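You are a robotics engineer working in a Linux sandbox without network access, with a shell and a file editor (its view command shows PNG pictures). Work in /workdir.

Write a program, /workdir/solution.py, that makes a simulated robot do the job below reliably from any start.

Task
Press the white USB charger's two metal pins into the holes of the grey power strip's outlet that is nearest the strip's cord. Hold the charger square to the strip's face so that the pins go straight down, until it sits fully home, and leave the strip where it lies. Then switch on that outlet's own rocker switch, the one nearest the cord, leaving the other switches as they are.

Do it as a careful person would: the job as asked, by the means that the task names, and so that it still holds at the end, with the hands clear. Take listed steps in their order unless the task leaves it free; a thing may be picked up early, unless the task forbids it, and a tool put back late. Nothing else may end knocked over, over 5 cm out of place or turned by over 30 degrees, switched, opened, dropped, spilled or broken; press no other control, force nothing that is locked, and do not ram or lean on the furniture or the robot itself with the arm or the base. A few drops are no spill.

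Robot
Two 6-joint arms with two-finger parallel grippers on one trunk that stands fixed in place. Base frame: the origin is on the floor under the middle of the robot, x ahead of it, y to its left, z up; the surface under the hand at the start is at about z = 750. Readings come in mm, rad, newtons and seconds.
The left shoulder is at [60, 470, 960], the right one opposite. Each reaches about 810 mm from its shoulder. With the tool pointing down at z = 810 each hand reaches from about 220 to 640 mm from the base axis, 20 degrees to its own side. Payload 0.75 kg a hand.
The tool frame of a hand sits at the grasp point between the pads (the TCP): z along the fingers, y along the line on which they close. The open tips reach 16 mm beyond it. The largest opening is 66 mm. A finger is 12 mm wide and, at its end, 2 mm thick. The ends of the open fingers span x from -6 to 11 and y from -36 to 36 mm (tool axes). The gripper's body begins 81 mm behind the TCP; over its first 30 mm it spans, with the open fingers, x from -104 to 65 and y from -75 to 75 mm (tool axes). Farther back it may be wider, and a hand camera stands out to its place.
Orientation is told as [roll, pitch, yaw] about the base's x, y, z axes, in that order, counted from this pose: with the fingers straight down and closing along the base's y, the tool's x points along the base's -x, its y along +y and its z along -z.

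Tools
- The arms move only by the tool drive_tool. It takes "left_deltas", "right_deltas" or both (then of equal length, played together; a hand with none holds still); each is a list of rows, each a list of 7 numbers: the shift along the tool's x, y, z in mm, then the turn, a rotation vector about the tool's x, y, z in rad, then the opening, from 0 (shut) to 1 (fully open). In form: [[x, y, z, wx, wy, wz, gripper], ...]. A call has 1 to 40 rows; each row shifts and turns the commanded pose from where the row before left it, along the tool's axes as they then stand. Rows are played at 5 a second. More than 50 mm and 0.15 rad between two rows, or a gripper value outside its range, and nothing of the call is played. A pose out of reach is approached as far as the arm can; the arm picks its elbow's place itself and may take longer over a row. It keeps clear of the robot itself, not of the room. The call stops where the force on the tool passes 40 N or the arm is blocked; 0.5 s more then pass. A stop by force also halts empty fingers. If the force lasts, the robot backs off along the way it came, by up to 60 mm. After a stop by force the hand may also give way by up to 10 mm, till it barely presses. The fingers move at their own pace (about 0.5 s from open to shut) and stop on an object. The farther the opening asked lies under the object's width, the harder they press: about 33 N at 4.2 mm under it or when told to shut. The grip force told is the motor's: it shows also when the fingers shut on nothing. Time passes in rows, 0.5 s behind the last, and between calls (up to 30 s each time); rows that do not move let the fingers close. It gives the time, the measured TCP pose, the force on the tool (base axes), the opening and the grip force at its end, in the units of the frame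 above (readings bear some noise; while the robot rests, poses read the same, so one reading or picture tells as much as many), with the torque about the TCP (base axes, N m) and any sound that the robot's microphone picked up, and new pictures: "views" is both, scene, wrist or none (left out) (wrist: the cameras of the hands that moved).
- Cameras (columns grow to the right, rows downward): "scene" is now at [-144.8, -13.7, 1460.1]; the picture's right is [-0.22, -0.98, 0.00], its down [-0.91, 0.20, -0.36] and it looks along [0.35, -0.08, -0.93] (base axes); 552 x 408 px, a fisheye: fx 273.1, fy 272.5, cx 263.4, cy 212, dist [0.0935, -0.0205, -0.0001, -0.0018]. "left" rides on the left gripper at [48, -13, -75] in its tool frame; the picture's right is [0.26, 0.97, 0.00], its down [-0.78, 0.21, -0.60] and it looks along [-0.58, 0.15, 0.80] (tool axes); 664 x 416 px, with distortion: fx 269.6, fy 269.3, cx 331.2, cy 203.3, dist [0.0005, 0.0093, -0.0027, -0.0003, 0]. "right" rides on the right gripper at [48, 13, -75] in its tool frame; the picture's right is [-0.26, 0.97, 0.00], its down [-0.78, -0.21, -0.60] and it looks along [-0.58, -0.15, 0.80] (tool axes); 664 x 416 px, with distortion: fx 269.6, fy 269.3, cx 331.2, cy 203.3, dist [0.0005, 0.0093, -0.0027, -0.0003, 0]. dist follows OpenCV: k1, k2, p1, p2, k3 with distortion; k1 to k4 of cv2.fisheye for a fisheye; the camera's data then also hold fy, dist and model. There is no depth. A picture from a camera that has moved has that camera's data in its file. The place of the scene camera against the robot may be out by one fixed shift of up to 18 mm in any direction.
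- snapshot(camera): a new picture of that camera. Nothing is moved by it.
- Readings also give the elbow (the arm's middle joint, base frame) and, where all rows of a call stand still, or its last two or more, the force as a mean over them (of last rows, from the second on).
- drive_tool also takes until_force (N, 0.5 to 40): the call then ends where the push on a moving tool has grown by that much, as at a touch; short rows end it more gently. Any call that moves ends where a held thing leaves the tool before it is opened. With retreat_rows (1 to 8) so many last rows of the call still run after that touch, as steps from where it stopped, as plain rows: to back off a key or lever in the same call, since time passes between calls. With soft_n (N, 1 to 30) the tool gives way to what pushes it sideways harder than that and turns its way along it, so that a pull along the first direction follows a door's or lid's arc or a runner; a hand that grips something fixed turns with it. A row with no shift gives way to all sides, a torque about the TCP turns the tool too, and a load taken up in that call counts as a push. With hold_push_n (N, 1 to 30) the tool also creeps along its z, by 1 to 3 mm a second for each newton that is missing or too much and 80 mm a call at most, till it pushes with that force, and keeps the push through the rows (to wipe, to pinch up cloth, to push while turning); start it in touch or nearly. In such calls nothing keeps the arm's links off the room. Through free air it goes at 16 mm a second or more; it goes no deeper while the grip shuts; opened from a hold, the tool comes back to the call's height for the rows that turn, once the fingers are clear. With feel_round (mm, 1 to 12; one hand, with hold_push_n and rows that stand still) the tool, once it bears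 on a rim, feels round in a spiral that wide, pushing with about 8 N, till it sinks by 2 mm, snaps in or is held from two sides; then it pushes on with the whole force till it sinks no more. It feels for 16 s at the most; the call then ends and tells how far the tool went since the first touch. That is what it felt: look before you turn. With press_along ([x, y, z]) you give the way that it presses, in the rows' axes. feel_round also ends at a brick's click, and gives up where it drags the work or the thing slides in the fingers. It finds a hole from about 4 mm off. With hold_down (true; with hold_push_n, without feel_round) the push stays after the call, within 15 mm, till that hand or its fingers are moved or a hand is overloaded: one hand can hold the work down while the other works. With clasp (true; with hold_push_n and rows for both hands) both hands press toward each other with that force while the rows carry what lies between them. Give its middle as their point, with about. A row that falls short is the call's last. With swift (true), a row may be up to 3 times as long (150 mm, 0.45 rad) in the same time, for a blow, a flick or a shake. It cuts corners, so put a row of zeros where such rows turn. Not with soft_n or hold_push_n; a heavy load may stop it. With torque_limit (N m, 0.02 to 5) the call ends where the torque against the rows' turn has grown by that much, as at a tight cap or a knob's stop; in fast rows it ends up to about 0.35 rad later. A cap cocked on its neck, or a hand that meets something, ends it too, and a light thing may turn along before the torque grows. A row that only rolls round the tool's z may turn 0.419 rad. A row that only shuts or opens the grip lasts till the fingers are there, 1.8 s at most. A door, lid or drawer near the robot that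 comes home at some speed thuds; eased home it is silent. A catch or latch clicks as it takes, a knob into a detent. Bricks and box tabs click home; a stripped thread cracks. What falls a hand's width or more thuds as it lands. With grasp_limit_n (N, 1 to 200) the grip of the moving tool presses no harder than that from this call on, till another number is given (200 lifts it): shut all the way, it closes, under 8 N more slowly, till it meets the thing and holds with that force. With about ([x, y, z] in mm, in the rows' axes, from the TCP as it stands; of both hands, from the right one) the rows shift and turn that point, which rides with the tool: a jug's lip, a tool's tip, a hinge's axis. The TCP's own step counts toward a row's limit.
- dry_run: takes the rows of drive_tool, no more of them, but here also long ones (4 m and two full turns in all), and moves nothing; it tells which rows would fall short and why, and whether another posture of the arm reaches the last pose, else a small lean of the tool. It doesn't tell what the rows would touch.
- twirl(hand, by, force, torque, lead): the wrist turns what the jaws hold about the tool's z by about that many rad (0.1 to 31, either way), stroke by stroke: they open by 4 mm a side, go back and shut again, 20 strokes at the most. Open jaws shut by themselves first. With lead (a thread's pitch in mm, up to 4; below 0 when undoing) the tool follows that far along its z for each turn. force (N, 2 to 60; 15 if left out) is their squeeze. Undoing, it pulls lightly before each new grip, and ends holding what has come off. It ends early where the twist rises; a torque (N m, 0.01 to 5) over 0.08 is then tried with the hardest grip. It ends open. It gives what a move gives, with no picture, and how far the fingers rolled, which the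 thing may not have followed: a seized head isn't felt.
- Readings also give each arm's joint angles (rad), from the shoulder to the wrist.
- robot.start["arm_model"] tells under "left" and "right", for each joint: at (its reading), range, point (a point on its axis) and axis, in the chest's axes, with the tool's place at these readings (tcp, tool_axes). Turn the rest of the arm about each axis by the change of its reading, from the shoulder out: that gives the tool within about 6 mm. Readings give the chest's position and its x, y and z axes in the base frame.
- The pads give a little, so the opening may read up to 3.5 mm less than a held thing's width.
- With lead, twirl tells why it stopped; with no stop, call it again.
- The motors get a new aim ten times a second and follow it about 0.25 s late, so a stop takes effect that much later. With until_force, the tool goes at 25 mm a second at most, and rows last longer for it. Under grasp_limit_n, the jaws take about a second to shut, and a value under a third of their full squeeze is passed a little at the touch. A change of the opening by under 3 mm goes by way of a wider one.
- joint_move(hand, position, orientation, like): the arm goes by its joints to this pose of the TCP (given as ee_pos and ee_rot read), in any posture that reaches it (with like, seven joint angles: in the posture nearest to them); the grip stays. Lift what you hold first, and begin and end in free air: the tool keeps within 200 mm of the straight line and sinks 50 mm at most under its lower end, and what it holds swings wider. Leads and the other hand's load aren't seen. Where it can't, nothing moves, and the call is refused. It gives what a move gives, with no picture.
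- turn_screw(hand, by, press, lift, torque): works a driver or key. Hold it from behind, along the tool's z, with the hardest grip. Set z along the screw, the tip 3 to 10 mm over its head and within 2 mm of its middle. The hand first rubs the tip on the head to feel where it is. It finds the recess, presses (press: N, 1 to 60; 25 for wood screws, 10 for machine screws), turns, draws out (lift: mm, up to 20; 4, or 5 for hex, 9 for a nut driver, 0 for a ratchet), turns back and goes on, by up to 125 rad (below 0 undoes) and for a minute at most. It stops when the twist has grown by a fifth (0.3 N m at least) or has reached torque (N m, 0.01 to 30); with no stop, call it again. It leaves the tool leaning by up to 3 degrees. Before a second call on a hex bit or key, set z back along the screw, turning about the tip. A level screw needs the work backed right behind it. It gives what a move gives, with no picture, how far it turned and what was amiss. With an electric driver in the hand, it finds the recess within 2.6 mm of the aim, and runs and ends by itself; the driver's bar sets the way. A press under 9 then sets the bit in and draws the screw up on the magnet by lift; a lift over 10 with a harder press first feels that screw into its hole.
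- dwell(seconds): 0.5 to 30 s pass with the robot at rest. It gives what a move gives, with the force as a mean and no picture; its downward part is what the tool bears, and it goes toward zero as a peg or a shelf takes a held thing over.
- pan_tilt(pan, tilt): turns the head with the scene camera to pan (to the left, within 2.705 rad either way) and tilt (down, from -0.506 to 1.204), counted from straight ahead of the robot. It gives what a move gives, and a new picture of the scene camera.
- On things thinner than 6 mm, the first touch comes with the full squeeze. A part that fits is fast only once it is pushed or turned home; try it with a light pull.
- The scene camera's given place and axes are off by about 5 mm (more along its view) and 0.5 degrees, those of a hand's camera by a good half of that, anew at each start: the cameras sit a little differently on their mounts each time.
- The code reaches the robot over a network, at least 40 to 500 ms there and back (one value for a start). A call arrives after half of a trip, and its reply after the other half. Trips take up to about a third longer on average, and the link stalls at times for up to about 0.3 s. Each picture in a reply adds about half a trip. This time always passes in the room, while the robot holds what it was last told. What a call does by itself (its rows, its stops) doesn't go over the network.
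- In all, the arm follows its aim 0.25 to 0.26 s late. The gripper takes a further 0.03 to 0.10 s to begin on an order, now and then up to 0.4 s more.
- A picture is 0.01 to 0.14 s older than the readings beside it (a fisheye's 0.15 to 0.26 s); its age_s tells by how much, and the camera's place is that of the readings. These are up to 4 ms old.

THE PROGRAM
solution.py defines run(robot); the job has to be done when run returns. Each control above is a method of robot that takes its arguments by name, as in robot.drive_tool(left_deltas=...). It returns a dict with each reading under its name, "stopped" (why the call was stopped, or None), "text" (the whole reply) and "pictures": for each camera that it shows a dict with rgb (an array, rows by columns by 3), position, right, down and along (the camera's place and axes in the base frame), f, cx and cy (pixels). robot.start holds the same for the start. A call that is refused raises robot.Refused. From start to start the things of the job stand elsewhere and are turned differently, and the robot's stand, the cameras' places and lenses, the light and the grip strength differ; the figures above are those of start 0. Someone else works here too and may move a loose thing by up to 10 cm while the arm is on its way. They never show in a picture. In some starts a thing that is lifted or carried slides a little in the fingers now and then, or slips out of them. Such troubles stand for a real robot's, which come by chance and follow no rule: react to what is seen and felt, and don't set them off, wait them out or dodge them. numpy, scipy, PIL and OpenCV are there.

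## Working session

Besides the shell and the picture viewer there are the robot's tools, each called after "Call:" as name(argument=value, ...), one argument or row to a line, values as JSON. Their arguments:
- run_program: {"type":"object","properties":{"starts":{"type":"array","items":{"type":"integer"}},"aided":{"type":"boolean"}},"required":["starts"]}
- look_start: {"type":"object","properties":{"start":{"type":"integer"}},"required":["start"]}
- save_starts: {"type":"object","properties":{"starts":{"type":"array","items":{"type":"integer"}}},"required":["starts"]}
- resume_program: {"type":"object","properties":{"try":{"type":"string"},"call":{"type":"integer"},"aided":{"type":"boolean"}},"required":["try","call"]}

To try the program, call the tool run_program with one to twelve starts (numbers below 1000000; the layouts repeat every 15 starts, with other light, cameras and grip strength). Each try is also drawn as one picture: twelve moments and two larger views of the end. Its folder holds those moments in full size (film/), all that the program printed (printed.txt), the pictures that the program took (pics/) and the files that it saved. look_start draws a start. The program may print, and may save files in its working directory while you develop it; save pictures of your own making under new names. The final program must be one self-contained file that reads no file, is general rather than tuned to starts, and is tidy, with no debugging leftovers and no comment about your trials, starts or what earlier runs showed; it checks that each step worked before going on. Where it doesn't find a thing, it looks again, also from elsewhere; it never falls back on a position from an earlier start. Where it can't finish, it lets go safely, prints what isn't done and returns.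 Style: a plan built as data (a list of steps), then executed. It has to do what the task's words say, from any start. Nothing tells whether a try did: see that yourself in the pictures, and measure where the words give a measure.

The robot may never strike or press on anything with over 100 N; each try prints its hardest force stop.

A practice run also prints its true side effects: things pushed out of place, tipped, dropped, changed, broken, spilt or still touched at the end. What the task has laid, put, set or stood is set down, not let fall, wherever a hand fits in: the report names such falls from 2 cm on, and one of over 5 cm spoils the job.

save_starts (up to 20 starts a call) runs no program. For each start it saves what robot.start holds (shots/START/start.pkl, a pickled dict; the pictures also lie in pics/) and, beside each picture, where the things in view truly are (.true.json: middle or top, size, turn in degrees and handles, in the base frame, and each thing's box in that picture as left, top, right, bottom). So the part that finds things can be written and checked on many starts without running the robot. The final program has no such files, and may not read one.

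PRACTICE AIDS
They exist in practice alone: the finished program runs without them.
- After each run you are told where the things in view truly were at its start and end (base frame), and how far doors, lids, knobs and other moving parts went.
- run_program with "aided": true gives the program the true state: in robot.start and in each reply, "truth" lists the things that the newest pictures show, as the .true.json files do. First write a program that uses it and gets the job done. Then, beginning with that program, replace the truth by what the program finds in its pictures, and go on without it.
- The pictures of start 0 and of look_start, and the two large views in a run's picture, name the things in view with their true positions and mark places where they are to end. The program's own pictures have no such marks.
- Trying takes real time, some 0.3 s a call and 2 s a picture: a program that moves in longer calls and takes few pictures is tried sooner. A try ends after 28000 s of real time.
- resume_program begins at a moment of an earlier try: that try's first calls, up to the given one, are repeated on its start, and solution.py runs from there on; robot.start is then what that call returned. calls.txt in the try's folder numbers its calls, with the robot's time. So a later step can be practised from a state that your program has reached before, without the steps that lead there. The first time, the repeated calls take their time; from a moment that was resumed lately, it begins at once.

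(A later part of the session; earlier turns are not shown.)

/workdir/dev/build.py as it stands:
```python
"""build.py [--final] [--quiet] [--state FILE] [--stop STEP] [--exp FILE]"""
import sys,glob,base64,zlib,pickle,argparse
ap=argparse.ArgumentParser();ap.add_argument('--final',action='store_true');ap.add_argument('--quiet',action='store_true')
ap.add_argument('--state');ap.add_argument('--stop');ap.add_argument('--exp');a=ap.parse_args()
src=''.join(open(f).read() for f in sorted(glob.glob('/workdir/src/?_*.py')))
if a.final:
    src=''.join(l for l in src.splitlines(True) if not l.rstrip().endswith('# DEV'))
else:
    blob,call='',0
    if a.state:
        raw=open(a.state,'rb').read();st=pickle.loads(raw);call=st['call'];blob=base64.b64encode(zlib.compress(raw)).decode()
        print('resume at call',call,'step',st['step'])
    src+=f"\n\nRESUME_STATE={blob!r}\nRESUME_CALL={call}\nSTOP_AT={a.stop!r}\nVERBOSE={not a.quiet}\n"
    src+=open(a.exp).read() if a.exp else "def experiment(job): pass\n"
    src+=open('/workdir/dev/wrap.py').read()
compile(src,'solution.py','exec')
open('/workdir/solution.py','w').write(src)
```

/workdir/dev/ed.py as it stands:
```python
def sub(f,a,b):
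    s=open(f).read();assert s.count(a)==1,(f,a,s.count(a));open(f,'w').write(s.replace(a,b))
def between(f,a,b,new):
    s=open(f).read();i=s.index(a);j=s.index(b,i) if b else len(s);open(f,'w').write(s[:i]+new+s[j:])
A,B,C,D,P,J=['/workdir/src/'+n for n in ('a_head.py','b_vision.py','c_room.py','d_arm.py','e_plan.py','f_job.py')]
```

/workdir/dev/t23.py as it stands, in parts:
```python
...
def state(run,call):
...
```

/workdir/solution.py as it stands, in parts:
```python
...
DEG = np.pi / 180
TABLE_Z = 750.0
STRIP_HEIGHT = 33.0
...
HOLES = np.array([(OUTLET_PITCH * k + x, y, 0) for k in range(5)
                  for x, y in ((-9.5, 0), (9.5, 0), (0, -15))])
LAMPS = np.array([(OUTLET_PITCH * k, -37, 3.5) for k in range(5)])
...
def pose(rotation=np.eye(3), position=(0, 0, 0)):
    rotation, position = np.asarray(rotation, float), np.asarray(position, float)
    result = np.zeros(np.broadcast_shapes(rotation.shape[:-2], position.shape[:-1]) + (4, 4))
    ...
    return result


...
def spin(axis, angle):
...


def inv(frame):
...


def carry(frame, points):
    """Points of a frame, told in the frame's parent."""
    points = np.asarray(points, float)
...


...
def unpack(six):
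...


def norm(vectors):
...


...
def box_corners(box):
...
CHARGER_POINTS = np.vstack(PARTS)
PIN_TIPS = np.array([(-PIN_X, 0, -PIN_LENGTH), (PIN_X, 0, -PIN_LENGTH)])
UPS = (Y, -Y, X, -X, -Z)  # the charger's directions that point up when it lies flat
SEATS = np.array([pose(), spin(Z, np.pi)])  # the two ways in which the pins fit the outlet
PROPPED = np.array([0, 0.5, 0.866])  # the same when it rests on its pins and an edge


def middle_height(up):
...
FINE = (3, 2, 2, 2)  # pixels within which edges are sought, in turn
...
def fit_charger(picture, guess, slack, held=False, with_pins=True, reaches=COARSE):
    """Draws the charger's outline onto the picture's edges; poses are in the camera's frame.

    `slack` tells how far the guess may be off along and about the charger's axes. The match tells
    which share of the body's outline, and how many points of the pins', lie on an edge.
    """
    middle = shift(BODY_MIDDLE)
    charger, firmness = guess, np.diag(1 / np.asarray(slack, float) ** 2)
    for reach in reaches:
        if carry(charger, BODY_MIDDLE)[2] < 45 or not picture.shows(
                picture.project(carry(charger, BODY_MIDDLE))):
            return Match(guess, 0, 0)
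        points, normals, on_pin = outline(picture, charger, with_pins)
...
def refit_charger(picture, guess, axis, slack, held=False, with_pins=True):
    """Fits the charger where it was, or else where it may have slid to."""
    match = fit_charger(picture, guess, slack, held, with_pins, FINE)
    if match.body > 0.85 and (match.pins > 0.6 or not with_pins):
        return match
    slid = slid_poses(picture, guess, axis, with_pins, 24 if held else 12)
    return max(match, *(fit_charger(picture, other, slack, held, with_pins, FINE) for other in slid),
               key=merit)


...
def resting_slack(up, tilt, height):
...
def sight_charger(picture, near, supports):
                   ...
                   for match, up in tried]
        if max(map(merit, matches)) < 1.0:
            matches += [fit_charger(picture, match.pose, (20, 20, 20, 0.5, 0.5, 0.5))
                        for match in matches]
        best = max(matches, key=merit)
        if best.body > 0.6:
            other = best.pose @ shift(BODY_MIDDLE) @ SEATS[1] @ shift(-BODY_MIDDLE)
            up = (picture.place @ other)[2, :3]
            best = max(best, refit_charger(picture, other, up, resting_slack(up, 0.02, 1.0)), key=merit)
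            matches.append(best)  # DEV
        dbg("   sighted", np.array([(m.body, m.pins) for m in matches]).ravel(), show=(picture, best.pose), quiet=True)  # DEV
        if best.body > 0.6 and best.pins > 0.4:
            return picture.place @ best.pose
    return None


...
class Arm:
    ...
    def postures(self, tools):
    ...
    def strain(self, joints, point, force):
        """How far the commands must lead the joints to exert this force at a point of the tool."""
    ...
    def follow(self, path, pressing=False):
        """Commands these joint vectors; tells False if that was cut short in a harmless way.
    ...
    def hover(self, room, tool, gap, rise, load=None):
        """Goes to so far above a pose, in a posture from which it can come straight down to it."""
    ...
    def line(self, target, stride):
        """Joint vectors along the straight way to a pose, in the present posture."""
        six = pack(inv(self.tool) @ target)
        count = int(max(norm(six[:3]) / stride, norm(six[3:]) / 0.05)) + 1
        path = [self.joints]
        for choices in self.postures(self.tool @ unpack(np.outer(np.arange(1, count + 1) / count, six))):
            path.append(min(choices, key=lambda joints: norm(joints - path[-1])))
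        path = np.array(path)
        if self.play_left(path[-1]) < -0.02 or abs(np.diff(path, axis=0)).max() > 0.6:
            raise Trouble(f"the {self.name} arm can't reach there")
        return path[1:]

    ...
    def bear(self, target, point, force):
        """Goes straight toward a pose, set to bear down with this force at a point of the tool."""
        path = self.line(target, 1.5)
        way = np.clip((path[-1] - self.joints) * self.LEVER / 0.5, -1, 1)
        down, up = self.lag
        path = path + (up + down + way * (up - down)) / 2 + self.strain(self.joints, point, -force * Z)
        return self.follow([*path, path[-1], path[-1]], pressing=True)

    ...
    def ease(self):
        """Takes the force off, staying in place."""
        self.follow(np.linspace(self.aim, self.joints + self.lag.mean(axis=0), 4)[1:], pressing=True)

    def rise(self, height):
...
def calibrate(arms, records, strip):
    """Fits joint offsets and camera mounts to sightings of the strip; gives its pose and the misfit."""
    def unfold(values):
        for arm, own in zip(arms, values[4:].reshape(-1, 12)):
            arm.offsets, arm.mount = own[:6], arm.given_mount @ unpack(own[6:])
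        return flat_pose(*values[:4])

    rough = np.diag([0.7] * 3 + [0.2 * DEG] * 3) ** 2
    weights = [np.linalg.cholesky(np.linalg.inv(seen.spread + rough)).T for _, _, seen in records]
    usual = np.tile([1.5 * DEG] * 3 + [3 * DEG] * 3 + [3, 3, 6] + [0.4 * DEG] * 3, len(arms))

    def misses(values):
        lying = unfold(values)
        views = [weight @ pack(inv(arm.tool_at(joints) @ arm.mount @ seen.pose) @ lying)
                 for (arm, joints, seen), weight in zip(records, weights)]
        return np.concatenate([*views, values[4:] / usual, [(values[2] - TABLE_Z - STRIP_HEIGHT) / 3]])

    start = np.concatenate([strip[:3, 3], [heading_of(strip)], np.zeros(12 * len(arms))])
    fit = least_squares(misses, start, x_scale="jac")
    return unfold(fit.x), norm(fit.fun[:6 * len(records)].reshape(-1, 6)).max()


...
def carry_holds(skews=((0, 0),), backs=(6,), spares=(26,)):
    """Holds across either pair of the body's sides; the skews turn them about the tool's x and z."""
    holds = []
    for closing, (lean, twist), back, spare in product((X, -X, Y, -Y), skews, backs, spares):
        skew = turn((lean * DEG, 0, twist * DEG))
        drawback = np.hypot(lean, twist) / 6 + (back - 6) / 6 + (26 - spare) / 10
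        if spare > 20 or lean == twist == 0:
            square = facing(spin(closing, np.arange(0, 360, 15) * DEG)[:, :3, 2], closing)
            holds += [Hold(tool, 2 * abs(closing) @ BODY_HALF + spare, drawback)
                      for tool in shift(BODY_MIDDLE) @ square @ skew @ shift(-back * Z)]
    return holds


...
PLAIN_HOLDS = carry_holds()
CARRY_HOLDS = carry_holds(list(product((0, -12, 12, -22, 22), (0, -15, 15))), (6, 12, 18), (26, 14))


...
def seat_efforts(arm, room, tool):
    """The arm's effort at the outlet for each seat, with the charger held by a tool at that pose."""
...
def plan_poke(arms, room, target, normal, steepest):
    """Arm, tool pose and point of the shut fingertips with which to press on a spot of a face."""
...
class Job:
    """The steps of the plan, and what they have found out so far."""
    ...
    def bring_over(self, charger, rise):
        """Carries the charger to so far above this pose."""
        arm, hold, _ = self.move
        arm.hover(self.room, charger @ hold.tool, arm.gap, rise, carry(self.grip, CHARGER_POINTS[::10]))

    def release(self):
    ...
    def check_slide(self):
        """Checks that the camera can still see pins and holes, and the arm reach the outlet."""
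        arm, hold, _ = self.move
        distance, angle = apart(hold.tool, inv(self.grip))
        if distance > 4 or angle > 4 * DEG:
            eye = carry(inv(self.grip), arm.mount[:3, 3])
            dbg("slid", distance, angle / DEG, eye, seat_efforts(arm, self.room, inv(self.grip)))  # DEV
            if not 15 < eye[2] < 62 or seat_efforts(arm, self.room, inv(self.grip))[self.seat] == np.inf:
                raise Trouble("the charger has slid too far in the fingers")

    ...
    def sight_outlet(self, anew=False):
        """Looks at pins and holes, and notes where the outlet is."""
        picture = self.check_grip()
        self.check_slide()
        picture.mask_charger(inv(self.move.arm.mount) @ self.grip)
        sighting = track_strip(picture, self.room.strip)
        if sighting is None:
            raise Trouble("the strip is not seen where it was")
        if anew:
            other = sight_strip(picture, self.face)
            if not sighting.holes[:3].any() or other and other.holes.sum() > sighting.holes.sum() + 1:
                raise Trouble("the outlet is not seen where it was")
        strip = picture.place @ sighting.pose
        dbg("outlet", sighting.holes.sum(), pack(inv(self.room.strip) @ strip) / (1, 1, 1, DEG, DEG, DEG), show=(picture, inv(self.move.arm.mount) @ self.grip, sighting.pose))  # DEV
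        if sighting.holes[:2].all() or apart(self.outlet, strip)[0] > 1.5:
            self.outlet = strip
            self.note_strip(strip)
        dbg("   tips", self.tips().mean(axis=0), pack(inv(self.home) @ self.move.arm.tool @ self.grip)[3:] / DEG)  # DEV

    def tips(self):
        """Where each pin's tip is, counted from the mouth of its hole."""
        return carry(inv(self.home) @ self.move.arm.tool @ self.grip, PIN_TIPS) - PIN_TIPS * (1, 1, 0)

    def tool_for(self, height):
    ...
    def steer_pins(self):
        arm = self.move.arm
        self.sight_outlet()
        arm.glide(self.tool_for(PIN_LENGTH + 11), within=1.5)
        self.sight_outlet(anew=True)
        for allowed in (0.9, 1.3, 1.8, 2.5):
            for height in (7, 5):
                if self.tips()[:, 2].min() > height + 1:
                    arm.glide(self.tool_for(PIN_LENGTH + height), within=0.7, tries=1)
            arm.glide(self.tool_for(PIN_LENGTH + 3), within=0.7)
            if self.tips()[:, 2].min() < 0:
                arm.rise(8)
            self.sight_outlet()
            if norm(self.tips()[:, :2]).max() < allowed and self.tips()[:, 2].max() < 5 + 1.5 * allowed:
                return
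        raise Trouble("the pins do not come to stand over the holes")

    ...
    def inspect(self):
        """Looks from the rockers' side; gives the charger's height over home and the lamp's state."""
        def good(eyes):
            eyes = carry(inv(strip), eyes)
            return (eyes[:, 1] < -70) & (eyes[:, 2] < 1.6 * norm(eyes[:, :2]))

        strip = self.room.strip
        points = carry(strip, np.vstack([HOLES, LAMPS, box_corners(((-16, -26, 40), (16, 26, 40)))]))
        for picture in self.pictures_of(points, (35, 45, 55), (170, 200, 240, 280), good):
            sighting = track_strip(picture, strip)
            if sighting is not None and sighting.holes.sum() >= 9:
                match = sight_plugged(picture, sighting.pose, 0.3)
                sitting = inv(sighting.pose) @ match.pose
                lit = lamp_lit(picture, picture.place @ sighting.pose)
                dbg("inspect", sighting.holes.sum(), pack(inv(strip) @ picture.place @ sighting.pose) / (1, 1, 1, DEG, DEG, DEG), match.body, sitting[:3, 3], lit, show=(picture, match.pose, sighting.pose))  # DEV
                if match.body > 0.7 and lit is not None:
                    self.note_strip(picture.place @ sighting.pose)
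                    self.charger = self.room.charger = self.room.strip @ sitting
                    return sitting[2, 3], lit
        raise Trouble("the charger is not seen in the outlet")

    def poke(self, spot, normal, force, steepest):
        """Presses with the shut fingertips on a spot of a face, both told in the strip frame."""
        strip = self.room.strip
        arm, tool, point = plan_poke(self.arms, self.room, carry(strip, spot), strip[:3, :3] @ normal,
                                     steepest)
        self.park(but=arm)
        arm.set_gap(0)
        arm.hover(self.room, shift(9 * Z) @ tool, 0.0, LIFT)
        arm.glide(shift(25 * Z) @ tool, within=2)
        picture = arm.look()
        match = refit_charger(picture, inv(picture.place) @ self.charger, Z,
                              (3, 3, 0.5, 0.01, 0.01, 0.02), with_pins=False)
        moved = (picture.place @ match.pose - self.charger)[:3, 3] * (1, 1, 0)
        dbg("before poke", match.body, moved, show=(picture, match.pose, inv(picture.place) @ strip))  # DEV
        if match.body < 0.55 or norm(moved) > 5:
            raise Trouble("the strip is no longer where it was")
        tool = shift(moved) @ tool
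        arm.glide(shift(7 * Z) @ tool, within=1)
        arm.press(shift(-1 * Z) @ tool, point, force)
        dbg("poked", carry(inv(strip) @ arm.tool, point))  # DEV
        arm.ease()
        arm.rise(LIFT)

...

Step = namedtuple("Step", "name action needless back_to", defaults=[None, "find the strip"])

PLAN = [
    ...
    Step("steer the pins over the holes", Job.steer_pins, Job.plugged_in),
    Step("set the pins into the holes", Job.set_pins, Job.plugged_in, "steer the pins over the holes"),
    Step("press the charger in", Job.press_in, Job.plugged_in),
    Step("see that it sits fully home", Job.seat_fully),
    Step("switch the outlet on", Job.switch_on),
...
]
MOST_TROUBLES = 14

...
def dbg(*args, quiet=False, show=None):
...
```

```bash
cd /workdir; head -30 runs/019_start60/debug.txt | cut -c1-200; grep -n "adrift" src/*.py
```

```text
[356] == press the charger in
[357]      press 6 [ 0.2  -0.89  5.36] [-0.5, 1.4, 12.9] []
[358]      press 9 [ 0.32 -1.17  4.76] [-0.5, 3.6, 22.8] []
[359] STOPPED out of reach [ 1.26  0.58  1.99  0.91 -0.56 -0.54] [298.95  -0.61 810.09]
[359]      press 12 [ 0.23 -1.2   4.67] [0.4, 3.9, 21.7] []
[360] grip 30.80 0.90 0.00 [ 0.1   0.91 -1.93  5.74 -0.08 -0.4 ]
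[360]    depth [ -0.47  -0.21 -11.98]
[361] STOPPED settled [0.57 0.01 0.22 0.   0.   0.  ] [0.0, 0.6, 6.2]
[364]      glide left [-1.69  2.28 -0.45] 0.79 dq [  0.79  -5.11  12.9  -19.39  -2.15  34.26] lag [  2.04 -40.01  -4.85  18.21   2.9  -21.3 ]
[364] == see that it sits fully home
[365]      way left None spare 5.73 -12.27 to [0.56 0.81 0.95 0.68 1.6  2.66]
[365]      way left 0 spare 18.94 0 to [0.56 0.81 0.95 0.68 1.6  2.66]
[371]      travel left [-0.47  0.97  1.46]
[372] lamp 101.27 142.48
[372] inspect 9 [-0.44  1.08 -0.17 -0.01  0.24 -0.11] 0.81 [-0.03 -0.25  0.15] False
[372] == switch the outlet on
[372] poke right 3.25 lean 20.00 [-1.    0.02  0.    0.01  0.34 -0.94] [ 7.4  -1.18 16.  ]
[372]      way left None spare 84.87 0 to [ 0.09 -0.39  2.05  0.01  1.46  0.07]
[373]      travel left [-0.34  1.79 -2.92]
[376]      way right None spare 23.27 0 to [0.88 0.68 1.25 0.39 1.22 0.06]
[377]      travel right [4.01 1.95 3.57]
[378]      glide right [1.59 0.22 1.78] 0.69 dq [ 0.82 -4.21 -0.36 -8.39 -4.04 11.75] lag [ -2.08   4.16   9.38  17.39  -1.92 -15.86]
[379] before poke 0.98 [ 0.48 -0.54  0.  ]
[380]      glide right [ 0.23 -0.51 -1.67] 0.47 dq [-1.77  7.41 -7.79  0.59  9.15 -2.17] lag [ -0.98  -3.25  17.18  16.8  -11.07 -13.69]
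[381]      glide right [ 0.24 -1.31 -3.51] 0.27 dq [-0.58  4.52  3.39 -3.2  -5.13 -2.64] lag [  1.84 -42.48  13.79  11.35  -5.94 -10.98]
[382]      glide right [0.34 0.32 1.2 ] 0.21 dq [ 0.46 -1.52 -1.9  -2.15  1.47 -0.42] lag [ -0.62 -40.96  -3.08  18.95   3.05 -13.66]
[383]      press 0.00 [-0.64  0.12  7.68] [-0.3, -0.1, 3.8] []
[384]      press 0.00 [1.21 0.56 8.55] [-10.3, -11.3, 3.2] []
[385]      press 1.50 [-1.23 -3.45  3.59] [3.3, 3.4, 4.4] []
[386]      press 1.50 [-0.27  0.43  2.25] [-9.3, -11.2, 4.2] ['heard: click']
src/d_arm.py:35:        self.adrift = False  # whether a row out of reach has left the commanded pose unknown
src/d_arm.py:152:            stopped, self.adrift = "out of reach", True
src/d_arm.py:166:            self.aim, self.adrift = self.joints, False
src/d_arm.py:185:        if self.adrift:
```

```bash
cd /workdir; for d in runs/01[3-7]_start*; do n=$(grep -c "\] move " $d/debug.txt); s=$(awk '/\] move /{k++} /\] slid/{if(k!=last){printf "(%s,%s,z%s) ", $3,$4,$(NF-2); last=k}}' $d/debug.txt); [ -n "$s" ] && echo "$d takes=$n $s"; done | tr -d ']'; python3 dev/build.py --final; wc solution.py; awk 'length>100{print FILENAME": "FNR": "length}' solution.py; python3 - <<'EOF'
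import ast,re,collections
src=open('/workdir/solution.py').read();t=ast.parse(src)
defs=set()
for n in ast.walk(t):
    if isinstance(n,(ast.FunctionDef,ast.ClassDef)): defs.add(n.name)
    elif isinstance(n,ast.Name) and isinstance(n.ctx,ast.Store): defs.add(n.id)
    elif isinstance(n,ast.Attribute) and isinstance(n.ctx,ast.Store): defs.add(n.attr)
    elif isinstance(n,ast.alias): defs.add(n.asname or n.name)
    elif isinstance(n,ast.arg): defs.add(n.arg)
used={n.id for n in ast.walk(t) if isinstance(n,ast.Name) and isinstance(n.ctx,ast.Load)}|{n.attr for n in ast.walk(t) if isinstance(n,ast.Attribute) and isinstance(n.ctx,ast.Load)}
print('unused',sorted(defs-used))
for f in ast.walk(t):
    if isinstance(f,ast.FunctionDef):
        st={n.id for n in ast.walk(f) if isinstance(n,ast.Name) and isinstance(n.ctx,ast.Store)}|{a.arg for a in f.args.args}
        ld={n.id for n in ast.walk(f) if isinstance(n,ast.Name) and isinstance(n.ctx,ast.Load)}
        if st-ld-{'_','self'}: print(f.name,st-ld)
EOF
```

```text
runs/013_start26 takes=3 (0.89,4.38,z29.27) (5.58,8.01,z28.04) 
runs/014_start30 takes=4 (20.69,45.86,z121.14) (15.14,29.53,z-15.11) (3.79,9.40,z[) (1.09,4.29,z33.47) 
runs/014_start31 takes=3 (3.73,4.36,z27.47) 
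runs/014_start34 takes=3 (12.73,20.49,z65.66) (2.96,4.75,z27.77) 
runs/014_start37 takes=2 (2.08,9.85,z) 
runs/015_start38 takes=2 (3.85,8.17,z16.94) 
runs/015_start39 takes=5 (4.88,2.96,z) 
runs/015_start41 takes=4 (15.59,31.85,z-21.02) (11.09,24.25,z-8.38) 
runs/016_start51 takes=2 (5.11,9.21,z19.33) 
runs/016_start53 takes=4 (5.67,7.41,z11.53) (18.85,32.07,z-25.43) 
runs/016_start54 takes=4 (2.54,5.16,z14.99) (2.98,8.33,z12.33) (3.96,5.66,z19.02) 
runs/017_start58 takes=3 (13.04,13.98,z0.76) (1.70,4.87,z26.03) 
runs/017_start59 takes=4 (2.92,6.91,z[) 
runs/017_start60 takes=8 (19.52,40.12,z-28.33) (16.19,32.36,z-25.49) (3.43,6.59,z23.61) (11.36,30.31,z) (6.78,11.21,z9.31) (2.64,5.43,z28.11) 
 1685  9401 80062 solution.py
solution.py: 522: 101
solution.py: 581: 104
solution.py: 972: 105
solution.py: 1007: 103
solution.py: 1032: 101
solution.py: 1059: 104
solution.py: 1073: 103
solution.py: 1098: 101
solution.py: 1128: 101
solution.py: 1469: 104
solution.py: 1509: 105
solution.py: 1528: 102
solution.py: 1537: 102
solution.py: 1556: 104
solution.py: 1591: 102
solution.py: 1597: 101
solution.py: 1613: 102
solution.py: 1660: 103
unused ['_', '__init__', 'run']
```

```bash
cd /workdir; cat > /tmp/e1.py <<'EOF'
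exec(open('/workdir/dev/ed.py').read())
sub(A,'''SEATS = np.array([pose(), spin(Z, np.pi)])  # the two ways in which the pins fit the outlet
PROPPED = np.array([0, 0.5, 0.866])  # the same when it rests on its pins and an edge
''','''PROPPED = np.array([0, 0.5, 0.866])  # the same when it rests on its pins and an edge
SEATS = np.array([pose(), spin(Z, np.pi)])  # the two ways in which the pins fit the outlet
''')
sub(B,'''    return max(match, *(fit_charger(picture, other, slack, held, with_pins, FINE) for other in slid),
               key=merit)
''','''    others = [fit_charger(picture, other, slack, held, with_pins, FINE) for other in slid]
    return max(match, *others, key=merit)
''')
sub(B,'''            best = max(best, refit_charger(picture, other, up, resting_slack(up, 0.02, 1.0)), key=merit)
''','''            turned = refit_charger(picture, other, up, resting_slack(up, 0.02, 1.0))
            best = max(best, turned, key=merit)
''')
sub(B,'''    which share of the body's outline, and how many points of the pins', lie on an edge.''','''    which shares of the body's outline and of the pins' lie on an edge.''')
sub(D,'''        path = [self.joints]
        for choices in self.postures(self.tool @ unpack(np.outer(np.arange(1, count + 1) / count, six))):
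''','''        tools = self.tool @ unpack(np.outer(np.arange(1, count + 1) / count, six))
        path = [self.joints]
        for choices in self.postures(tools):
''')
sub(D,'''        path = path + (up + down + way * (up - down)) / 2 + self.strain(self.joints, point, -force * Z)
''','''        path += (up + down + way * (up - down)) / 2 + self.strain(self.joints, point, -force * Z)
''')
sub(D,'''        self.follow(np.linspace(self.aim, self.joints + self.lag.mean(axis=0), 4)[1:], pressing=True)
''','''        slack = self.joints + self.lag.mean(axis=0)
        self.follow(np.linspace(self.aim, slack, 4)[1:], pressing=True)
''')
sub(D,'''    """Fits joint offsets and camera mounts to sightings of the strip; gives its pose and the misfit."""''','''    """Fits joint offsets and camera mounts to views of the strip; gives its pose and the misfit."""''')
sub(D,'''        return np.concatenate([*views, values[4:] / usual, [(values[2] - TABLE_Z - STRIP_HEIGHT) / 3]])
''','''        height = (values[2] - TABLE_Z - STRIP_HEIGHT) / 3
        return np.concatenate([*views, values[4:] / usual, [height]])
''')
sub(P,'''    """Holds across either pair of the body's sides; the skews turn them about the tool's x and z."""''','''    """Holds across either pair of the body's sides; skews turn them about the tool's x and z."""''')
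sub(P,'''CARRY_HOLDS = carry_holds(list(product((0, -12, 12, -22, 22), (0, -15, 15))), (6, 12, 18), (26, 14))
''','''CARRY_HOLDS = carry_holds(product((0, -12, 12, -22, 22), (0, -15, 15)), (6, 12, 18), (26, 14))
''')
sub(J,'''        arm.hover(self.room, charger @ hold.tool, arm.gap, rise, carry(self.grip, CHARGER_POINTS[::10]))
''','''        load = carry(self.grip, CHARGER_POINTS[::10])
        arm.hover(self.room, charger @ hold.tool, arm.gap, rise, load)
''')
sub(J,'''            dbg("slid", distance, angle / DEG, eye, seat_efforts(arm, self.room, inv(self.grip)))  # DEV
            if not 15 < eye[2] < 62 or seat_efforts(arm, self.room, inv(self.grip))[self.seat] == np.inf:
''','''            effort = seat_efforts(arm, self.room, inv(self.grip))[self.seat]
            dbg("slid", distance, angle / DEG, eye, effort)  # DEV
            if not 15 < eye[2] < 62 or effort == np.inf:
''')
sub(J,'''            if not sighting.holes[:3].any() or other and other.holes.sum() > sighting.holes.sum() + 1:
''','''            outdone = other is not None and other.holes.sum() > sighting.holes.sum() + 1
            if outdone or not sighting.holes[:3].any():
''')
sub(J,'''        return carry(inv(self.home) @ self.move.arm.tool @ self.grip, PIN_TIPS) - PIN_TIPS * (1, 1, 0)
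''','''        charger = inv(self.home) @ self.move.arm.tool @ self.grip
        return carry(charger, PIN_TIPS) - PIN_TIPS * (1, 1, 0)
''')
sub(J,'''            if norm(self.tips()[:, :2]).max() < allowed and self.tips()[:, 2].max() < 5 + 1.5 * allowed:
''','''            tips = self.tips()
            if norm(tips[:, :2]).max() < allowed and tips[:, 2].max() < 5 + 1.5 * allowed:
''')
sub(J,'''        points = carry(strip, np.vstack([HOLES, LAMPS, box_corners(((-16, -26, 40), (16, 26, 40)))]))
''','''        back = box_corners(((-16, -26, 40), (16, 26, 40)))
        points = carry(strip, np.vstack([HOLES, LAMPS, back]))
''')
sub(J,'''        arm, tool, point = plan_poke(self.arms, self.room, carry(strip, spot), strip[:3, :3] @ normal,
                                     steepest)
''','''        arm, tool, point = plan_poke(self.arms, self.room, carry(strip, spot),
                                     strip[:3, :3] @ normal, steepest)
''')
sub(J,'''    Step("set the pins into the holes", Job.set_pins, Job.plugged_in, "steer the pins over the holes"),
''','''    Step("set the pins into the holes", Job.set_pins, Job.plugged_in,
         back_to="steer the pins over the holes"),
''')
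sub(J,'''Step = namedtuple("Step", "name action needless back_to", defaults=[None, "find the strip"])
''','''# A step is skipped where `needless` holds; after a trouble the plan goes on at `back_to`.
Step = namedtuple("Step", "name action needless back_to", defaults=[None, "find the strip"])
''')
sub(J,"MOST_TROUBLES = 14","MOST_TROUBLES = 20")
EOF
python3 /tmp/e1.py; python3 dev/build.py --final; awk 'length>100{print FNR": "$0}' solution.py
```

```text
1132:     """The arm's effort at the outlet for each seat, with the charger held by a tool at that pose."""
1600:         """Looks from the rockers' side; gives the charger's height over home and the lamp's state."""
```

```bash
cd /workdir; cat > /tmp/e1.py <<'EOF'
exec(open('/workdir/dev/ed.py').read())
sub(P,'''    """The arm's effort at the outlet for each seat, with the charger held by a tool at that pose."""''','''    """The arm's effort at the outlet for each seat; `tool` is told in the charger frame."""''')
sub(J,'''        """Looks from the rockers' side; gives the charger's height over home and the lamp's state."""''','''        """Looks from the rockers' side; tells the charger's height over home and if the lamp is lit."""'''.replace("tells the charger's height over home and if the lamp is lit","gives the charger's gap from home and the lamp's state"))
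EOF
python3 /tmp/e1.py; python3 dev/build.py --final; awk 'length>100{print FNR": "$0}' solution.py; python3 dev/build.py --quiet
```

```text
(no output)
```

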